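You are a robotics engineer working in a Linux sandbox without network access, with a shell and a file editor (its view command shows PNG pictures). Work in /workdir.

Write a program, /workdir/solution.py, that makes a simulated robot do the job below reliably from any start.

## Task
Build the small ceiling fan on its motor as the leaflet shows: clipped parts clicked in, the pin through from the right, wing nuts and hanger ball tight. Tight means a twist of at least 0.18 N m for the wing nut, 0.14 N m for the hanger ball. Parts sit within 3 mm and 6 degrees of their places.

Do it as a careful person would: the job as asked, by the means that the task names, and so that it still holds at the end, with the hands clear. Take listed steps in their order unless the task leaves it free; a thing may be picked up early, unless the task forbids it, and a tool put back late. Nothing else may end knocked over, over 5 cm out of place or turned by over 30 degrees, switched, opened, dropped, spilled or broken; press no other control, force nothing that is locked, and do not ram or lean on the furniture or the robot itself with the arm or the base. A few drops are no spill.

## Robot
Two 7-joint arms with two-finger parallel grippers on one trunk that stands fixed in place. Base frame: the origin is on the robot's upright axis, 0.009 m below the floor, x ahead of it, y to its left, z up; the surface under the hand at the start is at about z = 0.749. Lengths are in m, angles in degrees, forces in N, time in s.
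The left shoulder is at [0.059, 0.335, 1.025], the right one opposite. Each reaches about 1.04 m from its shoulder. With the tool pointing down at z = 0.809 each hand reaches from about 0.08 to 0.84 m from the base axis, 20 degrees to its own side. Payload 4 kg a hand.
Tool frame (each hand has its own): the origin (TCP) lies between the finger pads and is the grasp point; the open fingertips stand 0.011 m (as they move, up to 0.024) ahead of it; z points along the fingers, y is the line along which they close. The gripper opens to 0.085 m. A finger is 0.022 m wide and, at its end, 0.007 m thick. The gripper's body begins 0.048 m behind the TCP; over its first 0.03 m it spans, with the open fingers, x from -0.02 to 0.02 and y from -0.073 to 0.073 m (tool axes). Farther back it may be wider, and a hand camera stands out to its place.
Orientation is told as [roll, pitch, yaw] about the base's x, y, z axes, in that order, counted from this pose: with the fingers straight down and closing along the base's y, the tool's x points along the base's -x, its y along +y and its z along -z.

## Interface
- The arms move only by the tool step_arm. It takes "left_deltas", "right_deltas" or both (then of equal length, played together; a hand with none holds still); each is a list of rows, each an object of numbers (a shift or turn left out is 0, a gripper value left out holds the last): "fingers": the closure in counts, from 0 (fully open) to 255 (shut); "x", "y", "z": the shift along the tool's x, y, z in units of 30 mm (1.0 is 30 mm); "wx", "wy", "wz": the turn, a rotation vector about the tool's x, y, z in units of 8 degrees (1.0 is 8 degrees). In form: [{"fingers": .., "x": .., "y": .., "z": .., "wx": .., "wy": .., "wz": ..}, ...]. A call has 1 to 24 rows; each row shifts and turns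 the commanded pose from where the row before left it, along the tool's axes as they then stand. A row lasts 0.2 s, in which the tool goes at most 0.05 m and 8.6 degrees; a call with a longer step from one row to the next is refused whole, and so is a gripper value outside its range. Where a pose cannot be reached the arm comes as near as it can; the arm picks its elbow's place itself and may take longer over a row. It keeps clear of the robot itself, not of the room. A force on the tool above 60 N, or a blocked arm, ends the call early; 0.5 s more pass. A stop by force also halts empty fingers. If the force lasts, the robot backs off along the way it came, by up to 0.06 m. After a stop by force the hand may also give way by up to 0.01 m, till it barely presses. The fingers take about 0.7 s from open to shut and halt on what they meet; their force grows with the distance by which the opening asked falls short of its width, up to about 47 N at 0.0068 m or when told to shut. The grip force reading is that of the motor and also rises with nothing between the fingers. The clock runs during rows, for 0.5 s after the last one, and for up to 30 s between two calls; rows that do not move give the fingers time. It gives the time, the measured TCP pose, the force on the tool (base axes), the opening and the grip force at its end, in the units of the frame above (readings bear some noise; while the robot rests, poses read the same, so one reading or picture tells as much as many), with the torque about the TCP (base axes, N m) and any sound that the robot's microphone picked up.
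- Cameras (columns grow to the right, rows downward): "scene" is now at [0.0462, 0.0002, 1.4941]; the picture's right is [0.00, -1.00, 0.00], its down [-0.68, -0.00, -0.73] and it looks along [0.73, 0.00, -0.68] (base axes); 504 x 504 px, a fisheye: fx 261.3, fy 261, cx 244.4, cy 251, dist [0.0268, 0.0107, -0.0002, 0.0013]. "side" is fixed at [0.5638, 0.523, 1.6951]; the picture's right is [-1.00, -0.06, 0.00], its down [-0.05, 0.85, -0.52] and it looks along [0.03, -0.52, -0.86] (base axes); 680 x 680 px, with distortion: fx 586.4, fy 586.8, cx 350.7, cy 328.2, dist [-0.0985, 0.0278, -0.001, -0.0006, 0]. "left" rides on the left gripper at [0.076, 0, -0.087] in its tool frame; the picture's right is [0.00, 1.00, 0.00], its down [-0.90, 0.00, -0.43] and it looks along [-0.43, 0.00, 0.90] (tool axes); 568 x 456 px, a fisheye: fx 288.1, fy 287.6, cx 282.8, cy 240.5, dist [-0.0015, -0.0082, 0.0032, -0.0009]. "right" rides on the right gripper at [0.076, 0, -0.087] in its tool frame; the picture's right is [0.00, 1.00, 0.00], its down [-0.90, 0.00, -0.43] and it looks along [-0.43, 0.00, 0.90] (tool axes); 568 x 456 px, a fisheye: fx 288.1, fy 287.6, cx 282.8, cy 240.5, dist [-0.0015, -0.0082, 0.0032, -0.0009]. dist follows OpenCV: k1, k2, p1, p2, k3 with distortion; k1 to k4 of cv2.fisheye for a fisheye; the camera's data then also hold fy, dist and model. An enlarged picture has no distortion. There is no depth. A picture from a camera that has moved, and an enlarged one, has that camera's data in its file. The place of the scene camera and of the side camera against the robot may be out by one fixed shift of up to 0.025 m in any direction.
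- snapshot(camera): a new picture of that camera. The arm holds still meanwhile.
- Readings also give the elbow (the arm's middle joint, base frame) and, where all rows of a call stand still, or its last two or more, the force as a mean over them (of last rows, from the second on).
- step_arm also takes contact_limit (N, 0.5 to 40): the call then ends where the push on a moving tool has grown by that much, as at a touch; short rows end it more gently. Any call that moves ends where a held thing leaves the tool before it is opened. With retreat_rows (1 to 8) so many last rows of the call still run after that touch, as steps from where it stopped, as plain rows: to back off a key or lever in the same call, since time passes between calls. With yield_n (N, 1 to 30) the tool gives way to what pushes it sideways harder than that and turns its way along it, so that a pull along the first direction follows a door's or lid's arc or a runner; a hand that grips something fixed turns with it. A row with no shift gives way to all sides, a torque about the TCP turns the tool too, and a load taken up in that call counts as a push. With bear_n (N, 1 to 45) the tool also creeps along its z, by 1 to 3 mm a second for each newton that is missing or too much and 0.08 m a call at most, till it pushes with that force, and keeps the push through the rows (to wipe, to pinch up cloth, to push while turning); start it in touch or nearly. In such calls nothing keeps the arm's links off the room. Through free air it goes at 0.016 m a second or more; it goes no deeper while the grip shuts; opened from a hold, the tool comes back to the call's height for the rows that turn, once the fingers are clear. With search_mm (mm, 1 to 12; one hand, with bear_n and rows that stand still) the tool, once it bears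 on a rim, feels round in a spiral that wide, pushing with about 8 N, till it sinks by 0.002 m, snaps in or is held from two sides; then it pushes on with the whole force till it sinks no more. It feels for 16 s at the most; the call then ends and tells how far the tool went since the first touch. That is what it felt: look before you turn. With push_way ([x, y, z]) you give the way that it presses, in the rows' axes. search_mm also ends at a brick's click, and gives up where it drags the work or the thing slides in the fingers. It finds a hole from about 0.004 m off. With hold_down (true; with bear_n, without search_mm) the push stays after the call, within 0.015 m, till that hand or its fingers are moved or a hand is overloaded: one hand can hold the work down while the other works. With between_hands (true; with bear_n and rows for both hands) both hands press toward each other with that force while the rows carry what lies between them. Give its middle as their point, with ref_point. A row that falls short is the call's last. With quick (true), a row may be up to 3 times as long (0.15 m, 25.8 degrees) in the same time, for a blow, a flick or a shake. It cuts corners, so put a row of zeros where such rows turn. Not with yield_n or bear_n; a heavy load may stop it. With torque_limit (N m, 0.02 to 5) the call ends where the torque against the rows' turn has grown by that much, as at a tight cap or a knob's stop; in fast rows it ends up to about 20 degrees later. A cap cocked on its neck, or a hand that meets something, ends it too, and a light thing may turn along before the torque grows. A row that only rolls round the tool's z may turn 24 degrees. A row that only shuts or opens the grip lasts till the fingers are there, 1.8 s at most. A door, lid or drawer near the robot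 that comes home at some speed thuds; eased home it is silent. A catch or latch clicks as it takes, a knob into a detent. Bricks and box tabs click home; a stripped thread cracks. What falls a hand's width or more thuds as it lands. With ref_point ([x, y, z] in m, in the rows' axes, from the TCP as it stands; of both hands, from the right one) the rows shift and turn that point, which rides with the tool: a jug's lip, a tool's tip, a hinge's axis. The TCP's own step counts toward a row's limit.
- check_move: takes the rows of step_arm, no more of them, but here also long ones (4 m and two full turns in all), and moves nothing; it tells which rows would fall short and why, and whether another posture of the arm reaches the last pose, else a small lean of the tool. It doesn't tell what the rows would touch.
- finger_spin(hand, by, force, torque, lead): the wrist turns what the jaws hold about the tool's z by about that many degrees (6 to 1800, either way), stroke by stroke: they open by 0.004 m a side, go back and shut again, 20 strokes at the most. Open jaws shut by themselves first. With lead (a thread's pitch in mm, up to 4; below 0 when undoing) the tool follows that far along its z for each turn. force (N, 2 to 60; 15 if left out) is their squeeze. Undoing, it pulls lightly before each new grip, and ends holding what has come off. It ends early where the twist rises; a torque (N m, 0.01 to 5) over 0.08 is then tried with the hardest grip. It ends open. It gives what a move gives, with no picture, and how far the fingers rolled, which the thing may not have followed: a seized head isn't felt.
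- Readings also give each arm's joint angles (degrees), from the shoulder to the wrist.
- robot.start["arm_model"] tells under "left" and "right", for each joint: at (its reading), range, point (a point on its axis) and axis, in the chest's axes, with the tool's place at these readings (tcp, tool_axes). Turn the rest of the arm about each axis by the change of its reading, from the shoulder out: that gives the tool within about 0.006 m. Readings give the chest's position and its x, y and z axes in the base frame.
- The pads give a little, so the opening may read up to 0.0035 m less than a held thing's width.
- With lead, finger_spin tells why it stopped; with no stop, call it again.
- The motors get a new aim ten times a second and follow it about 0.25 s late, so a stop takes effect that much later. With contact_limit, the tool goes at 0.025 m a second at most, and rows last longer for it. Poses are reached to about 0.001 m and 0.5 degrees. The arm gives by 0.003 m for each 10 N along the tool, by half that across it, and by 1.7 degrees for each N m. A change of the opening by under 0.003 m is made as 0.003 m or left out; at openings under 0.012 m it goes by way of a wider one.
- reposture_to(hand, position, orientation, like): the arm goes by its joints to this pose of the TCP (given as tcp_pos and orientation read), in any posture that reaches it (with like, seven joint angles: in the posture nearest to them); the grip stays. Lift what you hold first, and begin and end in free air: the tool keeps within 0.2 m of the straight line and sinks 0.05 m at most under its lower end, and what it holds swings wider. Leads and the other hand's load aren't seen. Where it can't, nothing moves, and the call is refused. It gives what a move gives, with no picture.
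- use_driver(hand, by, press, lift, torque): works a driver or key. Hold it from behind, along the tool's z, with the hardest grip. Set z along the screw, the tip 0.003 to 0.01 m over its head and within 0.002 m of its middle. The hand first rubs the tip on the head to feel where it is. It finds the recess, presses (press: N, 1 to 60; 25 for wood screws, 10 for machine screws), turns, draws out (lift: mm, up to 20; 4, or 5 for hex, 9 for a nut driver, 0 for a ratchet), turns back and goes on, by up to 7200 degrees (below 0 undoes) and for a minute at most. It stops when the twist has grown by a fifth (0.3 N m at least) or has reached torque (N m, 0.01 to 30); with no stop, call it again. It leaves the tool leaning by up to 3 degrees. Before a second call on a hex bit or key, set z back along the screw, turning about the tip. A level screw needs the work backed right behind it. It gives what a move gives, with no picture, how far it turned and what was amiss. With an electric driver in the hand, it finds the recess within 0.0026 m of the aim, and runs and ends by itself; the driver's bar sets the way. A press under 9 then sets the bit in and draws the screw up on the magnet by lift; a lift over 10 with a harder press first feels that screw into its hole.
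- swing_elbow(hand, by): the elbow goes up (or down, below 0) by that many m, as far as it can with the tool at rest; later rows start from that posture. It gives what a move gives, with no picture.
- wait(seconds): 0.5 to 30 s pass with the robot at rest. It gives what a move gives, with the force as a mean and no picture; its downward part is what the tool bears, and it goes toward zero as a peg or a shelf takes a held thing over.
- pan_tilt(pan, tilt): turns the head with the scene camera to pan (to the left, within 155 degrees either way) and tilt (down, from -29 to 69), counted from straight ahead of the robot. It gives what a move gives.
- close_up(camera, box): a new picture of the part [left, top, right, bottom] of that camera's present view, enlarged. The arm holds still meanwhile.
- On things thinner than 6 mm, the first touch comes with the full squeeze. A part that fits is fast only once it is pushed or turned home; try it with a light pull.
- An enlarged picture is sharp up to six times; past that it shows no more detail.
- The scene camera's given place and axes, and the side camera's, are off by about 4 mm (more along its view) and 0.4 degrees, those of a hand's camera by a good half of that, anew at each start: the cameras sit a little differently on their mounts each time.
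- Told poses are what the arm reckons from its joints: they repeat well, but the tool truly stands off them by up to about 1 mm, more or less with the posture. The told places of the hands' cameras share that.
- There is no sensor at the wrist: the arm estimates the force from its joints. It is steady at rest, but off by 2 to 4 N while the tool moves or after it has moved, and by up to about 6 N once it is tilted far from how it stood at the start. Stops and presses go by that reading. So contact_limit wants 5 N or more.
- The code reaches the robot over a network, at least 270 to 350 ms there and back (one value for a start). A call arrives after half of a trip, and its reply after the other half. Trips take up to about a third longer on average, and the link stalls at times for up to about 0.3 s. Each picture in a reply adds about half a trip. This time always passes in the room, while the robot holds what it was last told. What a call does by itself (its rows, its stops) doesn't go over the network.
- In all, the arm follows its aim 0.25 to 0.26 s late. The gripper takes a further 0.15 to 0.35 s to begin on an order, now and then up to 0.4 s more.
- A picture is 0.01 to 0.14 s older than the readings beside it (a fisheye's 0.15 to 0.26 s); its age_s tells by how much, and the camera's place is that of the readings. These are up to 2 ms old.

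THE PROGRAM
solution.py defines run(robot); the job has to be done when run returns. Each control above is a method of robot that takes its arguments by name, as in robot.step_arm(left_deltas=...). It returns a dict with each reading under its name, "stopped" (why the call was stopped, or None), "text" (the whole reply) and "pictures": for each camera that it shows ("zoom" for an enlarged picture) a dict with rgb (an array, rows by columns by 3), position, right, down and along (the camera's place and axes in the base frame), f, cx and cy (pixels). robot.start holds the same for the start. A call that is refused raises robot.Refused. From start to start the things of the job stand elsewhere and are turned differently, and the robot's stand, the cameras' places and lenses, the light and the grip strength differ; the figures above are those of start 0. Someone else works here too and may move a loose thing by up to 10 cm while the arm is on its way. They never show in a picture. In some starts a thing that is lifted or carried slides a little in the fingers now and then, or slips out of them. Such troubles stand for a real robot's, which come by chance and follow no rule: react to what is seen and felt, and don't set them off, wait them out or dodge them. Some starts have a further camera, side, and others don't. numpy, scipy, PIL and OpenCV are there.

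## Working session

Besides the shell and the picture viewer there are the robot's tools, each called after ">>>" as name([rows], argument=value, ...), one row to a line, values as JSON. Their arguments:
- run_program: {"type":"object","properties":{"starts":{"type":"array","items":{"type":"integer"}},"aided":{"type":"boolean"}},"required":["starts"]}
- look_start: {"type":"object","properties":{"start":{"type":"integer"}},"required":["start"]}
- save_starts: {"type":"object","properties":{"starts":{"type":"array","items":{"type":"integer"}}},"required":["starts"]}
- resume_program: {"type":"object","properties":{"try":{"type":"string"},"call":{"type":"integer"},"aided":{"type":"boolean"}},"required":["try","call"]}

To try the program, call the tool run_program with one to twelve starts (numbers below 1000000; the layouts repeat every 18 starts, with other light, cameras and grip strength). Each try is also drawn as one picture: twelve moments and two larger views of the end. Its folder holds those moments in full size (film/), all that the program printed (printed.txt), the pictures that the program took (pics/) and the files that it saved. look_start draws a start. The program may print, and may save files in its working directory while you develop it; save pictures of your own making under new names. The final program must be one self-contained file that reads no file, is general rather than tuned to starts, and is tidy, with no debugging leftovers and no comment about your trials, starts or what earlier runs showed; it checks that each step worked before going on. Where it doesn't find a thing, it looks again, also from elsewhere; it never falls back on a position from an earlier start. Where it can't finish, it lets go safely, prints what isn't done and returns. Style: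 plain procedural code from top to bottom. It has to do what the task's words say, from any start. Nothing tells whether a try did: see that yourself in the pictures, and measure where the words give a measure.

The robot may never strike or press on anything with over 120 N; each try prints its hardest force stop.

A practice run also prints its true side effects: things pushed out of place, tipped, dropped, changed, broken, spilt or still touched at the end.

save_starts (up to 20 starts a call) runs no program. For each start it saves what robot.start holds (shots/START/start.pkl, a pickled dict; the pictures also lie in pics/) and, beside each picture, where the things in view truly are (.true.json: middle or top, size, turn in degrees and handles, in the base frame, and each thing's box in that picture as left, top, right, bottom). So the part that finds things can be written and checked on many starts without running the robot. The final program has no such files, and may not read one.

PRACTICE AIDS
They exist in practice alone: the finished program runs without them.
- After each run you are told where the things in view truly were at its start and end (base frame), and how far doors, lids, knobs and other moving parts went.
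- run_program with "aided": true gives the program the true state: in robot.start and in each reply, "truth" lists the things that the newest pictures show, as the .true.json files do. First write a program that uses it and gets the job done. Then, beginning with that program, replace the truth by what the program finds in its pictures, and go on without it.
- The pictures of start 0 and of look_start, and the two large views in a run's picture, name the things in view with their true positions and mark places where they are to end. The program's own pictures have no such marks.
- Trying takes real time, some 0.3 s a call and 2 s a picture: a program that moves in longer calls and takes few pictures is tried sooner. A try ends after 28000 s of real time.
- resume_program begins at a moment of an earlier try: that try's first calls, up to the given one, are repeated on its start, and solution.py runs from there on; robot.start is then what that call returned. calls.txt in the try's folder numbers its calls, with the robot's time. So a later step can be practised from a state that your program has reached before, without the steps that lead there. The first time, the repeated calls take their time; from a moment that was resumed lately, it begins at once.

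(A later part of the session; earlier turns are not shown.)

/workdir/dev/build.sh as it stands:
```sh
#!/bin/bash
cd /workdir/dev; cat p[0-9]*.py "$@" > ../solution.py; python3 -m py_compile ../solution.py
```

```bash
cd /workdir && cat dev/p8_act.py
```

```text
# ---------------------------------------------------------------- taking things and putting them down

def feel_toward(hand, goal, limit=8):
    """Goes straight to the goal unless the tool meets something; gives what is left of the way."""
    way = unit((goal - tool(hand))[:3, 3])
    reply = follow(hand, line(tool(hand), goal, 10), contact_limit=limit)
    note("feel", reply["stopped"], (tool(hand) - goal)[:3, 3], read(hand, "contact_force"), extra(reply))
    return (goal - tool(hand))[:3, 3] @ way


def back_off(hand, way, distance):
    follow(hand, line(tool(hand), within_reach(hand, shift(*way * distance) @ tool(hand)), 15))


def pinch_point(pose, width):
    return moved(pose, Z * (fingertip(width) - 5))


def frame_for(thing):
    return 25 + min(PARTS[thing["name"]]["radius"], 45)


def zoom_on_load(move):
    return zoom(move["hand"], pinch_point(tool(move["hand"]), move["width"]), frame_for(move["thing"]))


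def pick(move):
    """Takes the thing, after a last look from close by, and lifts it."""
    thing, hand, width, (way, jaw) = move["thing"], move["hand"], move["width"], move["take"]
    name, planned = thing["name"], thing["pose"]
    grasp = over_bench(settled(name, planned) @ move["pose"], width)
    thing["sure"] = False
    STATE["tried"].append(grasp)
    park(other(hand))
    travel(hand, shift(*way * 70) @ grasp, [shift(*way * 30) @ grasp], jaw)
    view = zoom(hand, pinch_point(grasp, width), frame_for(thing))
    support = refit(thing, [view], (2, 2, 0.4, 1, 1, 3), 3)
    note("pick", name, hand, "lean", between(grasp[:3, 2], -Z), "support", support, "shift", (thing["pose"] - planned)[:3, 3])
    keep("pick", view, [thing])
    if support < 0.22 or gap(thing["pose"], planned)[0] > 3:
        raise Failed(f"the {name} has moved")
    move["grasp"] = grasp = over_bench(settled(name, thing["pose"]) @ move["pose"], width)
    thing["pose"] = afloat(name, settled(name, thing["pose"]))
    reach(hand, shift(*way * 18) @ grasp, 0.6)
    if feel_toward(hand, grasp) < (2.3 if move["seats"] else 4):
        if gap(tool(hand), grasp)[0] > 0.8:
            sweep(hand, [grasp])
        fingers(hand, 0)
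    note("shut", (tool(hand) - grasp)[:3, 3], read(hand, "contact_force"), opening(hand), width, read(hand, "finger_force"))
    if not max(width - (4.5 if move["seats"] else 30), 1.5) < opening(hand) < width + 3:
        fingers(hand, jaw)
        back_off(hand, way, 70)
        raise Failed(f"the fingers did not get hold of the {name}")
    off_middle = moved(inverse(tool(hand)), pinch_point(grasp, width))[1]
    move["pose"], STATE["load"] = inverse(thing["pose"]) @ tool(hand) @ shift(0, off_middle), move
    back_off(hand, way, 70 if way[2] < 0.99 else 45 if name == "downrod" else 25)
    move["support"] = 0.35
    held = tool(hand) @ inverse(move["pose"])
    rolls = span(18, 9) if name == "wing nut" and abs(held[2, 2]) < 0.3 else ()  # it may still be rolled as it lay
    measure_load(move, zoom_on_load(move), 3, [shift(0, 0, abs(roll) / 4) @ held @ turn(Z * roll) for roll in rolls])


def measure_load(move, view, looseness=1, slides=()):
    """Finds how the thing sits in the fingers; tells whether it shows there as clearly as it did before.

    Slides are other poses into which it may have got.
    """
    thing, hand = move["thing"], tool(move["hand"])
    model, slack = PARTS[thing["name"]]["model"], np.array([0.4, 0.3, 0.4, 1, 2, 1]) * looseness
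    if opening(move["hand"]) < 1.5:
        raise Failed(f"the {thing['name']} has slipped out")
    before = hand @ inverse(move["pose"])
    pose, support = fit(model, before, [view], slack, 3, hand)
    clear = support > 0.8 * move["support"] and gap(pose, before)[0] < 1.2 * looseness
    note("load", thing["name"], "" if clear else "UNCLEAR", move["support"], support, (pose - before)[:3, 3], turn_of(inverse(hand) @ pose @ move["pose"]), "w", opening(move["hand"]), len(slides))
    for slide in slides:
        slid, merit = fit(model, slide, [view], slack, 3, hand)
        pose, support = max((pose, support), (slid, merit - 0.02 - 0.002 * gap(slide, before)[1]), key=second)
        clear = support > 0.72 * move["support"]
    note("WIDE" if len(slides) > 9 else "rolled", clear, support, (pose - before)[:3, 3], turn_of(inverse(hand) @ pose @ move["pose"])) if slides else None
    thing["pose"] = pose if clear else before
    keep("load", view, [thing])
    if clear:
        move.update(pose=inverse(pose) @ hand, support=support)
    return clear


def examine(move):
    """Measures the held thing afresh, in front of the nearest patch of bare bench."""
    hand, floor, start = move["hand"], STATE["bench"][2, 3], tool(move["hand"])
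    points = obstacles(all_but(move["thing"]))
    heights, options = height_map(points, 5), []
    for pose in (shift(x, y, 30) @ start for x in span(240, 20) for y in span(240, 20)):
        outline = cloud_of(move["thing"]["name"], pose @ inverse(move["pose"]))[::25]
        behind = np.array([cast({"pose": pose @ MOUNT}, outline, floor + rise) for rise in (1, 25, 50)])
        cluttered = (heights(behind) > behind[..., 2]) | (abs(moved(inverse(STATE["bench"]), behind)[..., 0] - 80) > 300)
        if moved(inverse(STATE["bench"]), outline)[:, 0].mean() > -170:
            options.append((pose, 8 * cluttered.any(0).mean() + strain(hand, pose) + gap(pose, start)[0] / 100))
    travel(hand, next((pose for pose, _ in sorted(options, key=second) if room(points, pose, 85, 21) > 20), start))
    pose, view = tool(hand), zoom_on_load(move)
    former_up, pinch = (pose @ inverse(move["grasp"]))[:3, 2], pinch_point(pose, move["width"])
    slides = [shift(*slide) @ about(pinch, pose[:3, 1] * angle) @ pose @ inverse(move["pose"])
              for slide in (-Z, -3 * Z, -5 * Z, 4 * former_up, -4 * former_up) for angle in span(42, 6)]
    if not (measure_load(move, view, 1.5) or measure_load(move, view, 1.5, slides)):
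        raise Failed(f"the {move['thing']['name']} has shifted in the fingers")


def let_go(move, way, jaw):
    """Opens the fingers, draws back and sees whether the thing stays as it was left."""
    hand, thing = move["hand"], move["thing"]
    left = thing["pose"] = tool(hand) @ inverse(move["pose"])
    STATE["load"] = None
    fingers(hand, jaw)
    back_off(hand, way, 30 if abs(way[2] - 0.5) > 0.49 else 70)
    view = zoom(hand, left[:3, 3], frame_for(thing))
    support = refit(thing, [view], (1.5, 1.5, 1, 2, 2, 3), 3)
    note("let go", thing["name"], support, gap(thing["pose"], left), nearest_seat(thing)[1])
    keep("left", view, [thing])
    thing["sure"] = support > 0.42 and gap(thing["pose"], left)[0] < 2.5


def set_down(move, place, way, jaw):
    hand, width = move["hand"], move["width"]
    pose = over_bench(place @ move["pose"], width)
    travel(hand, shift(*way * 70) @ pose, [shift(*way * (32 if move["thing"]["name"] == "downrod" else 14)) @ pose])
    measure_load(move, zoom_on_load(move))
    feel_toward(hand, within_reach(hand, over_bench(place @ move["pose"], width)))
    let_go(move, way, jaw)


def put_back(move):
    """Returns what the hand holds to where it was taken from; if it is gone, it has to be looked for."""
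    STATE["load"] = None
    fingers(move["hand"], 0)
    if opening(move["hand"]) < 1.5:
        STATE.update(things=all_but(move["thing"]), surveyed=False)
    else:
        STATE["load"] = move
        set_down(move, move["grasp"] @ inverse(move["pose"]), *move["take"])
        move["thing"]["sure"] = False


def drag(thing):
    """Draws a thing that cannot be taken across the bench. Fingertips that land on it press on it lightly."""
    thing["sure"] = False
    hand, (_, above, near, start, *onward), pose = plan_drag(thing)
    park(other(hand))
    travel(hand, above, width=0)
    reach(hand, near, 1)
    feel_toward(hand, shift(0, 0, 2) @ start, 6)
    left = feel_toward(hand, shift(0, 0, -3) @ start, 6)
    press = shift(0, 0, (tool(hand) - start)[2, 3] - 3 * (left > 1))
    reply = follow(hand, path_through(hand, press @ [start, *onward], 5), contact_limit=25)
    show(hand, reply, f"DRAG {left:.1f} {(onward[-1] - start)[:3, 3]} {gap(onward[-1], start)[1]:.0f}")
    thing.update(pose=pose, handled=True)
    back_off(hand, unit(0.2 * Z - tool(hand)[:3, 2]), 50)
    raise Failed(f"the {thing['name']} had to be drawn out first")


# ---------------------------------------------------------------- fitting the parts

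TIGHT = 0.45  # N m, with room for the error of the torque reading
PECKS = [(0, 0), (1.5, 0), (-1.5, 0), (0, 1.5), (0, -1.5), (3, 0), (-3, 0)]


def line_up(move):
    """Holds the part before its seat and judges both in one picture; gives the seat, and whether the part was clear."""
    name, hand, seat = move["thing"]["name"], move["hand"], move["place"]
    way, lead = way_out(name), SEATS[name][2]
    travel(hand, shift(*way * (lead + 30)) @ seat @ move["pose"], [shift(*way * (lead + 9)) @ seat @ move["pose"]])
    view = zoom(hand, seat[:3, 3] + way * lead, 70)
    clear = measure_load(move, view)
    motor, support = fit(MOTOR, STATE["motor"], [view], [1, 1, 0.5, 0.1, 0.1, 0.2], 2.5,
                         blockers=[solid_of(thing) for thing in STATE["things"]])
    note("motor", support, (motor - STATE["motor"])[:3, 3])
    return motor @ inverse(STATE["motor"]) @ seat, clear


def ease_in(hand, goal, way):
    """Pushes on gently to the goal's depth, letting the part lead sideways, while that gains; gives what is left."""
    left, before = feel_toward(hand, goal, 6), np.inf
    while 1 < left < before - 0.4:
        left, before = feel_toward(hand, shift(*-way * left) @ tool(hand)), left
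    return left


def mount(move):
    """Puts the held part on its seat. Where it catches, it is tried a little to each side, then measured anew."""
    name, hand, STATE["heard"] = move["thing"]["name"], move["hand"], ""
    way, (lead, short) = way_out(name), SEATS[name][2:]
    for attempt in range(3):
        if attempt:
            examine(move)
        seat, clear = line_up(move)
        if not clear and not attempt:
            continue
        goal, left = shift(*way * short) @ seat @ move["pose"], lead - short - 2
        across = unit(np.cross(goal[:3, 1], way))
        for peck in np.array(PECKS) @ [across, np.cross(way, across)]:
            reach(hand, shift(*way * (left + 4) + peck + move.get("sway", 0)) @ goal)
            left = ease_in(hand, shift(*peck) @ goal, way)
            if left < 3:
                return let_go(move, *move["put"])
            note("CAUGHT", name, peck, left)
            back_off(hand, way, 7)
        back_off(hand, way, lead - left + 6)
    raise Failed(f"the {name} does not go on")


def lean_on(hand, way, force, rest):
    """Builds up a push against the given direction, free of side load, till a snap or the force; then eases off."""
    sunk = np.zeros(3)
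    for _ in range(14):
        felt = read(hand, "contact_force") - rest
        if "snap" in STATE["heard"] or felt @ way > force - 2:
            break
        nudge = (felt - way * min(force, felt @ way + 9)) / 1.8
        reply = follow(hand, [shift(*nudge) @ tool(hand)])
        show(hand, reply, "press")
        if reply["stopped"]:
            return
        sunk += nudge
    follow(hand, line(tool(hand), shift(*-sunk) @ tool(hand), 10))


def push_home(thing, face, leans, force):
    """Presses on a face of the part with the shut fingertips."""
    (seat, distance), way = nearest_seat(thing), way_out(thing["name"])
    poses = touches(seat @ face, leans)
    hand, (pose,) = easiest(poses[:, None], between(poses[:, :3, 2], -Z) ** 0.5 / 2, 0, all_but(thing))
    before = shift(*way * (distance + 7)) @ pose
    park(other(hand))
    travel(hand, shift(0, 0, 30) @ before, width=0)
    reach(hand, before, 0.5)
    rest = read(hand, "contact_force")
    feel_toward(hand, pose, 6)
    lean_on(hand, way, force, rest)
    sweep(hand, [before, shift(0, 0, 25) @ before], 15)


def click_in(thing):
    if "snap" not in STATE["heard"]:
        push_home(thing, shift(*2 * PARTS[thing["name"]]["middle"]), span(20, 4), 55)
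    if "snap" not in STATE["heard"]:
        raise Failed(f"the {thing['name']} has not clicked")


def push_through(thing):
    leans = [side * lean for side in (1, -1) for lean in range(45, 80, 5)]
    push_home(thing, shift(-14) @ turn(Y * -90), leans, min(12 + 8 * STATE["failures"], 36))


def resisted(reply):
    return "torque" in (reply["stopped"] or "")


def stays_put(hand):
    """Eases the fork and turns it on again slowly; tells whether the nut resists."""
    step(hand, [{"wz": -2.5}])
    reply = step(hand, [{"wz": 0.5}] * 18, torque_limit=TIGHT)
    show(hand, reply, "confirm")
    return resisted(reply)


def screw_nut(thing):
    """Drives the wing nut down with the fingers as a loose fork, half a turn at a time, till it is tight."""
    (seat, distance), jaw, stroke = nearest_seat(thing), 12.5, 204
    forks = np.array([shift(*thing["pose"][:3, 3] + 10 * Z) @ turn(moved(turn(Z * bearing), Y * -lean)) @ spin @ DOWN
                      @ shift(0, 0, -fingertip(jaw))
                      for lean in range(0, 18, 2) for bearing in span(90, 15) for spin in ROUND])
    rolls = np.array([turn(Z * roll) for roll in range(0, stroke + 50, 25)])
    hand, (fork, *_) = easiest(shift(0, 0, 11) @ forks[:, None] @ rolls, between(forks[:, :3, 2], -Z) / 8, jaw,
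                               all_but(thing))
    done = (heading(fork[:3, 0]) - heading(thing["pose"][:3, 1])) % 180
    park(other(hand))
    travel(hand, shift(0, 0, 20) @ fork @ turn(Z * done), width=jaw)
    for count in range(24):
        above = shift(0, 0, -min(0.4 * count, distance)) @ fork @ turn(Z * done)
        reach(hand, above, 0.9)
        if feel_toward(hand, shift(0, 0, -11) @ above) > 3:
            break
        rows = int((stroke - done) / 21) + 1
        reply = step(hand, [{"wz": (stroke - done) / rows / 8}] * rows, torque_limit=TIGHT)
        show(hand, reply, f"stroke {count}")
        thing["pose"] = (shift(*seat[:3, 3] + Z * max(distance - 0.4 * (count + 1), 0))
                         @ turn(Z * (heading(tool(hand)[:3, 1]) + stroke - 180)))
        if resisted(reply):
            tight = stays_put(hand) and stays_put(hand)
            fingers(hand, 25)
            back_off(hand, Z, 25)
            if tight:
                return
            break
        step(hand, [{"wz": -2.55} | jaws(18), {}, {"z": -11 / 30}, {}, {"wz": -2.55} | jaws(jaw)] + [{"wz": -2.55}] * 8)
        done = 0
    raise Failed("the wing nut is not yet tight")


def holds_fast(hand, centre):
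    """Grips the ball anew and turns it on slowly; tells whether it resists."""
    fingers(hand, opening(hand) + 10)
    fingers(hand, 0)
    reply = follow(hand, [about(centre, -Z * angle) @ tool(hand) for angle in range(3, 31, 3)], torque_limit=TIGHT)
    show(hand, reply, "confirm")
    return resisted(reply)


def screw_ball(thing):
    """Screws the ball down, a third of a turn with each new grip, till it is tight."""
    centre, width = thing["pose"][:3, 3], 40
    holds = np.array([shift(*centre) @ hold["pose"] for hold in BALL_GRIPS])
    turns = np.array([about(centre, -Z * angle) for angle in range(0, 161, 8)])
    hand, course = easiest(turns @ holds[:, None], between(holds[:, :3, 2], -Z) / 15, width + 14, all_but(thing))
    stroke = list(course[:16])
    park(other(hand))
    travel(hand, shift(0, 0, 30) @ stroke[0], width=width + 14)
    feel_toward(hand, stroke[0])
    checkpoint("at ball")
    for count in range(20):
        reach(hand, stroke[0], 0.6)
        fingers(hand, 0)
        show(hand, STATE["reading"], "gripped")
        reply = follow(hand, stroke[1:], torque_limit=TIGHT)
        show(hand, reply, f"stroke {count} {gap(tool(hand), stroke[0])[1]:.0f}")
        tight = resisted(reply) and holds_fast(hand, centre) and holds_fast(hand, centre)
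        fingers(hand, width + 14)
        if tight:
            return back_off(hand, Z, 30)
        sweep(hand, stroke[int(gap(tool(hand), stroke[0])[1] / 8)::-1])
    raise Failed("the hanger ball is not yet tight")


FASTENINGS = {"terminal block": click_in, "capacitor": click_in, "wing nut": screw_nut, "pin": push_through,
              "hanger ball": screw_ball}


def rod_sway():
    """How far the top of the fitted downrod stands off the motor's axis."""
    rod = next(thing for thing in fitted_things() if thing["name"] == "downrod")
    views = look_twice(rod)
    support = refit(rod, views, (0.5, 0.5, 0.3, 1, 1, 0.1), 3)
    note("sway", support, moved(rod["pose"], 120 * Z) - moved(STATE["motor"], 120 * Z), rod["pose"][:3, 2] * 120)
    keep("swaya", views[0], [rod]), keep("swayb", views[1], [rod])
    return (rod["pose"][:3, 2] - Z) * 120


def carry(thing, direct=True):
    """Takes the thing to its seat, or to a place from which it can get there."""
    move = plan(thing, direct)
    if np.isinf(move["cost"]):
        return drag(thing)
    if move["final"] and thing["name"] in ON_ROD:
        move["sway"] = rod_sway()
    pick(move)
    checkpoint("picked " + thing["name"], move)
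    thing["handled"] = True
    if move["final"]:
        mount(move)
    else:
        set_down(move, move["place"], *move["put"])


def advance(name):
    """Takes the next small step toward having one more part of this name fitted."""
    loose = [thing for thing in STATE["things"] if not thing["fitted"]]
    due = [thing for thing in loose if thing["name"] == name]
    if name == "blade" and STATE["failures"] < 6:
        in_the_way = [thing for thing in loose if covered(thing, free_seats(name))]
        due = [thing for thing in in_the_way if thing["name"] != name] or in_the_way or due
    if STATE["load"]:
        return put_back(STATE["load"])
    if not STATE["surveyed"]:
        return survey()
    if not due:
        STATE["surveyed"] = False
        raise Failed(f"no {name} is to be seen")
    thing = min(due, key=lambda thing: (not thing["handled"], gap(thing["pose"], STATE["motor"])[0]))
    if not thing["sure"]:
        return inspect(thing)
    if thing["name"] != name:
        return carry(thing, direct=False)
    seat, distance = nearest_seat(thing)
    if thing["fast"] and distance > 2.5:
        thing.update(sure=False, fast=np.isinf(distance))
        raise Failed(f"the {name} is not home")
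    if thing["fast"] or (name not in FASTENINGS and distance < 2):
        note("FITTED", name, (inverse(seat) @ thing["pose"])[:3, 3], between(seat[:3, 2], thing["pose"][:3, 2]), "failures", STATE["failures"])
        thing.update(pose=seat, fitted=True)
        STATE.update(failures=0, tried=[])
    elif name in FASTENINGS and distance < SEATS[name][2] - 1:
        thing["sure"] = False
        FASTENINGS[name](thing)
        thing.update(fast=True, pose=nearest_seat(thing)[0])
    else:
        carry(thing)


def prepare():
    """Finds the motor and learns which hands can work on it."""
    for hand in HANDS:
        park(hand)
    view, motors = find_motor(), {}
    for hand in HANDS[::-1]:
        try:
            motors[hand] = measure_motor(hand)
            note("motor", hand, motors[hand][:3, 3], STATE["correction"][hand][:3, 3], turn_of(STATE["correction"][hand]))
        except Failed as failure:
            print(f"The {hand} arm is left out: {failure}.")
    if not motors:
        raise Failed("neither hand could measure the motor")
    set_motor(np.mean(list(motors.values()), 0))
    STATE.update(hands=list(motors), leaflet=match_leaflet(view))


def undone():
    return [name for name in SEATS for _ in range(missing(name, fitted_things()))]


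def attempt(action, *arguments):
    try:
        action(*arguments)
    except (Failed, STATE["robot"].Refused) as failure:
        note("FAILED", action.__name__, arguments[:1] if action is advance else "", failure)
        print(f"Setback: {failure}.")
        STATE["failures"] += 1
        STATE["surveyed"] &= STATE["failures"] % 4 > 0


def assemble():
    for _ in range(600):
        if not undone() or STATE["failures"] >= 10:
            break
        if STATE["hands"]:
            attempt(advance, undone()[0])
        else:
            attempt(prepare)
        checkpoint("step")
    if STATE["load"]:
        attempt(put_back, STATE["load"])
    for hand in HANDS:
        attempt(park, hand)
    print(f"Not done: {', '.join(undone())}." if undone() else "The fan is built.")


def run(robot):
    STATE.clear()
    STATE.update(robot=robot, start=robot.start, reading=robot.start, things=[], load=None, hands=[], heard="",
                 failures=0, tried=[], surveyed=False, greens={}, correction={hand: np.eye(4) for hand in HANDS},
                 random=np.random.default_rng(0))
    assemble()
```

```bash
cd /workdir && cat dev/x_dev.py && cat S Q && X=" load \| shut \| let go\|sway\|confirm\|rolled\|feel \|drag options\|short" W=130 ./Q 036 3 1800 2340 | head -50
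```

```text
import pickle, time, glob, traceback, os
np.set_printoptions(suppress=True, precision=2, linewidth=250)
TN={'small blade':'blade','blade clamp':'clamp','short downrod':'downrod','clevis pin':'pin','yoke cover':'yoke cover','ceiling canopy':'canopy','wing nut':'wing nut'}
DEV = {"calls": 0, "clock": 0}
def _fmt(a):
    if isinstance(a, (float, np.floating)): return "%.2f" % a
    if isinstance(a, (tuple, list)): return "(" + " ".join(_fmt(x) for x in a) + ")"
    if isinstance(a, dict): return "{" + " ".join(f"{k}:{_fmt(v)}" for k, v in a.items()) + "}"
    return str(a)
def note(*a):
    with open("log.txt", "a") as f: print("%d t%.0f" % (DEV["calls"], DEV["clock"]), *map(_fmt, a), file=f)
def extra(r): return {k: r[k] for k in r if k not in STATE['start'] and k not in ('truth', 'pictures', 'stopped') and 'joints allow' not in k and 'mean force' not in k and 'stops so far' not in k and 'stopped in' not in k}
_call = call
def call(name, **arguments):
    DEV["calls"] += 1
    r = _call(name, **arguments)
    DEV["clock"] = r.get("clock", DEV["clock"]); DEV["last"] = name
    if r.get("stopped") and "contact_limit" not in arguments: note("STOPPED", name, r["stopped"])
    if "truth" in r: DEV["truth"] = r["truth"]
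    for k in r:
        if "sound" in k or "heard" in k: note("SOUND", k, r[k])
    return r
def keep(tag, view, things=(), models=()):
    im = np.ascontiguousarray(view['rgb'][:, :, ::-1].clip(0, 255).astype('uint8'))
    items = [(PARTS[t["name"]]["model"], t["pose"]) for t in things] + list(models)
    for i, (model, pose) in enumerate(items):
        s, o = seen_edges(model, pose, view, [moved(p, m["faces"]) for j, (m, p) in enumerate(items) if j != i])
        for p, k in zip(project(view, moved(pose, model['points'][s])), o): cv2.circle(im, tuple((p * 16).round().astype(int).tolist()), 10, (0, 0, 255) if k else (0, 255, 255), -1, cv2.LINE_AA, 4)
    for t in things:
        c = [(np.linalg.norm(e := middle_of(t["name"], t["pose"]) - 1000 * np.array(q["centre"])), e, q.get("tilt"), q.get("yaw")) for q in DEV.get("truth", []) if TN.get(q["name"]) == t["name"]]
        if c and tag[-1] != "a":
            c = min(c, key=lambda x: x[0]); note("   err" + "!!!" * int(c[0] > 2.5), tag, t["name"], c[1], "tilt %.0f/%s" % (between(t["pose"][:3, 2], Z), c[2]))
    cv2.imwrite("k%04d_%s.jpg" % (DEV["calls"], tag), im)
def checkpoint(tag, move=None):
    if DEV["last"] == "close_up": call("wait", seconds=0.5)
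    if move: DEV["move"] = move
    note("== CHECKPOINT", tag)
    state = {k: v for k, v in STATE.items() if k != "robot"}
    state["start"] = state["start"] | {"pictures": {k: v | {"rgb": np.broadcast_to(0, v["rgb"].shape[:2] + (0,))} for k, v in state["start"]["pictures"].items()}}
    pickle.dump((state, DEV), open("ck_%d_%.1f.pkl" % (DEV["calls"], DEV["clock"]), "wb"))
def show(h, r, tag=''): note(tag, r['stopped'], tool(h)[:3, 3], read(h, 'contact_force'), read(h, 'torque'), 'w%.1f' % opening(h), extra(r))
def which():
    for f in glob.glob('/workdir/shots/*/start.pkl'):
        if np.allclose(pickle.load(open(f,'rb'))['right_tcp_pos'], STATE['start']['right_tcp_pos'], atol=3e-4): return int(f.split('/')[-2])
_run = run
def run(robot):
    t0 = time.time()
    try:
        if "arm_model" in robot.start and robot.start["clock"] < 1: _run(robot)
        else:
            best = None
            for f in sorted(glob.glob("/workdir/runs/*/ck_*.pkl")):
                dt = abs(float(f[:-4].split("_")[-1]) - robot.start["clock"])
                if dt < 3:
                    state, dev = pickle.load(open(f, "rb"))
                    e = dt + sum(1000 * np.abs(np.array(state["reading"][h + "_tcp_pos"]) - robot.start[h + "_tcp_pos"]).sum() for h in HANDS)
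                    if best is None or e <= best[0]: best = (e, f, state, dev)
            STATE.update(best[2], robot=robot, reading=robot.start); STATE.setdefault("tried", []); STATE["failures"] = 0; DEV.update(best[3]); note("resumed", best[0], best[1])
            globals().get("experiment", assemble)()
    except BaseException:
        note(traceback.format_exc())
    if "truth" in DEV and "motor" in STATE: pickle.dump((DEV["truth"], STATE["motor"]), open("end.pkl", "wb"))
    note("real time", time.time() - t0, "cpu", time.process_time())
#!/bin/bash
# S run-prefix : short summary of each start of a run
for d in $(ls -dv /workdir/runs/${1}*); do echo "## $(basename $d) fitted $(grep -c FITTED $d/log.txt) | $(tail -1 $d/printed.txt) | $(tail -1 $d/log.txt)"; grep -E "FAILED|CAUGHT|WIDE|UNTANGLE|STOPPED|thud|crack|short|Error|MISSING \([a-z]|!!!|search" $d/log.txt | grep -v "torque grew\|row 1 .*held thing" | sed "s,; the commanded pose is now the measured one,," | cut -c1-${W:-150} | head -${N:-14}; done
#!/bin/bash
# Q run start [from to]: terse log
V="joints\|CHECKPOINT\|   err \|stroke\|feel None\|STOPPED.*torque\|plan\|UNTANGLE\| motor \|gripped\| press \|SOUND heard snap${X:+\|$X}" W=${W:-130} /workdir/L "$@" | sed 's/^\([0-9]*\) t[0-9]* /\1 /; s/wing nut/nut/g; s/terminal block/block/g'
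1851 stock 1 False ((downrod 0.59)) MISSING ()
1859 tumble 0.16 0.19 (112.35 162.50)
1859 inspect downrod False 0.36 0.16 [7.98 13.25 3.07] low -2.69 tilt 84.04
1859 err!!! insb downrod [21.04 -1.99 -49.52] tilt 84/97
1859 REFUTED downrod
1859 stock 1 True ((downrod 0.55)) MISSING ()
1867 tumble 0.10 0.10 (88.04 75.43)
1867 inspect downrod False 0.17 0.10 [-10.81 4.7 -8.91] low -6.56 tilt 92.86
1867 err!!! insb downrod [-6.89 43.83 -57.13] tilt 93/97
1867 REFUTED downrod
1867 stock 1 True ((downrod 0.55)) MISSING ()
1875 TUMBLED 0.06 0.35 (72.53 60.72)
1875 inspect downrod False 0.02 0.35 [-52.79 -34.45 49.69] low 49.90 tilt 82.86
1875 err!!! insb downrod [-11.14 -7.88 2.81] tilt 83/97
1884 tumble 0.29 0.31 (3.99 170.91)
1884 inspect downrod False 0.38 0.29 [10.05 9.71 -7.31] low 46.85 tilt 91.93
1884 err!!! insb downrod [-1.08 1.83 -4.5 ] tilt 92/97
1893 tumble 0.34 0.22 (143.24 156.56)
1893 inspect downrod False 0.45 0.34 [17.58 9.62 1.74] low 42.41 tilt 82.47
1893 err!!! insb downrod [16.5 11.45 -2.76] tilt 82/97
1902 inspect downrod False 0.55 0.53 [-16.27 -11.05 2.38] low 46.28 tilt 97.64
1911 inspect downrod False 0.64 0.58 [-0.11 -0.09 0.41] low 46.81 tilt 97.50
1919 DRAG -0.4 [19.75 15.35 0. ] 1 None [703.4 -179.6 846.8] [0.6 1.2 -0.1] [-0.27 0.28 0.1 ] w0.0
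1920 FAILED advance (downrod) the downrod had to be drawn out first
1929 inspect downrod False 0.58 0.52 [-15.38 -12.88 -1.13] low 45.23 tilt 97.95
1938 inspect downrod False 0.65 0.58 [0.1 -0.16 0.76] low 46.08 tilt 97.83
1946 DRAG 0.2 [102.1 -22.07 0. ] 40 None [858. -163.3 830.6] [0.2 0.2 0.5] [-0.1 0.18 0.3 ] w0.0
1947 FAILED advance (downrod) the downrod had to be drawn out first
1956 TUMBLED 0.04 0.30 (63.73 178.48)
1956 inspect downrod False -0.24 0.30 [-65.35 -0.68 9.53] low 16.78 tilt 37.48
1956 err!!! insb downrod [26.7 11.12 9.18] tilt 37/106
1965 TUMBLED 0.13 0.28 (159.06 164.28)
1965 inspect downrod False 0.29 0.28 [-26.65 -9.69 -8.7 ] low 39.52 tilt 107.18
1974 inspect downrod False 0.70 0.53 [0.54 -1.71 -0.89] low 39.38 tilt 106.18
1984 DRAG 2.0 [101.13 60.33 0. ] 10 None [823. -106.3 838.8] [-1.2 0.3 -0.3] [0.06 -0.06 0.2 ] w0.0
1985 FAILED advance (downrod) the downrod had to be drawn out first
2055 stock 0 False ((downrod 0.59)) MISSING ()
2063 inspect downrod False 0.62 0.42 [0.99 0.79 -0.78] low 0.65 tilt 90.28
2071 DRAG 2.8 [-21. 65.86 0. ] 56 None [842.5 -167.9 788. ] [0.4 -0.4 0.1] [0.05 0.11 0.23] w0.0
2072 FAILED advance (downrod) the downrod had to be drawn out first
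2081 TUMBLED 0.03 0.49 (41.65 57.36)
2081 inspect downrod False -0.19 0.49 [3.73 -43.47 -0.41] low 0.24 tilt 90.31
2090 inspect downrod False 0.65 0.44 [0.11 0.36 0.46] low 0.96 tilt 90.00
2096 pick downrod right lean 24.70 support 0.37 shift [-0.46 -0.66 -0.27]
2123 inspect downrod False 0.67 0.51 [-0.18 -0.24 -1.52] low 0.27 tilt 89.95
2129 pick downrod right lean 36.66 support 0.50 shift [-0.49 0.57 -0.08]
2158 FITTED downrod [-0.25 -0.5 1.93] 0.25 failures 9
2167 inspect pin False 1.00 0.51 [-0.28 -0.33 -0.67] low -0.36 tilt 16.53
2173 pick pin right lean 20.00 support 0.61 shift [0.34 -0.71 0.06]
2183 TESTDROP pin 18 24 [6.21 -135.17 99.91]
```

```bash
cd /workdir && sed -i 's/STATE\["failures"\] >= 10/STATE["failures"] >= 14/' dev/p8_act.py && dev/build.sh x_dev.py && mkdir -p bak/037 && cp dev/p*.py bak/037/ && tail -5 solution.py && df -h /workdir | tail -1 && du -sh runs
```

```text
            globals().get("experiment", assemble)()
    except BaseException:
        note(traceback.format_exc())
    if "truth" in DEV and "motor" in STATE: pickle.dump((DEV["truth"], STATE["motor"]), open("end.pkl", "wb"))
    note("real time", time.time() - t0, "cpu", time.process_time())
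/dev/vda        252G  6.3G   75G   8% /
4.7G	runs
```

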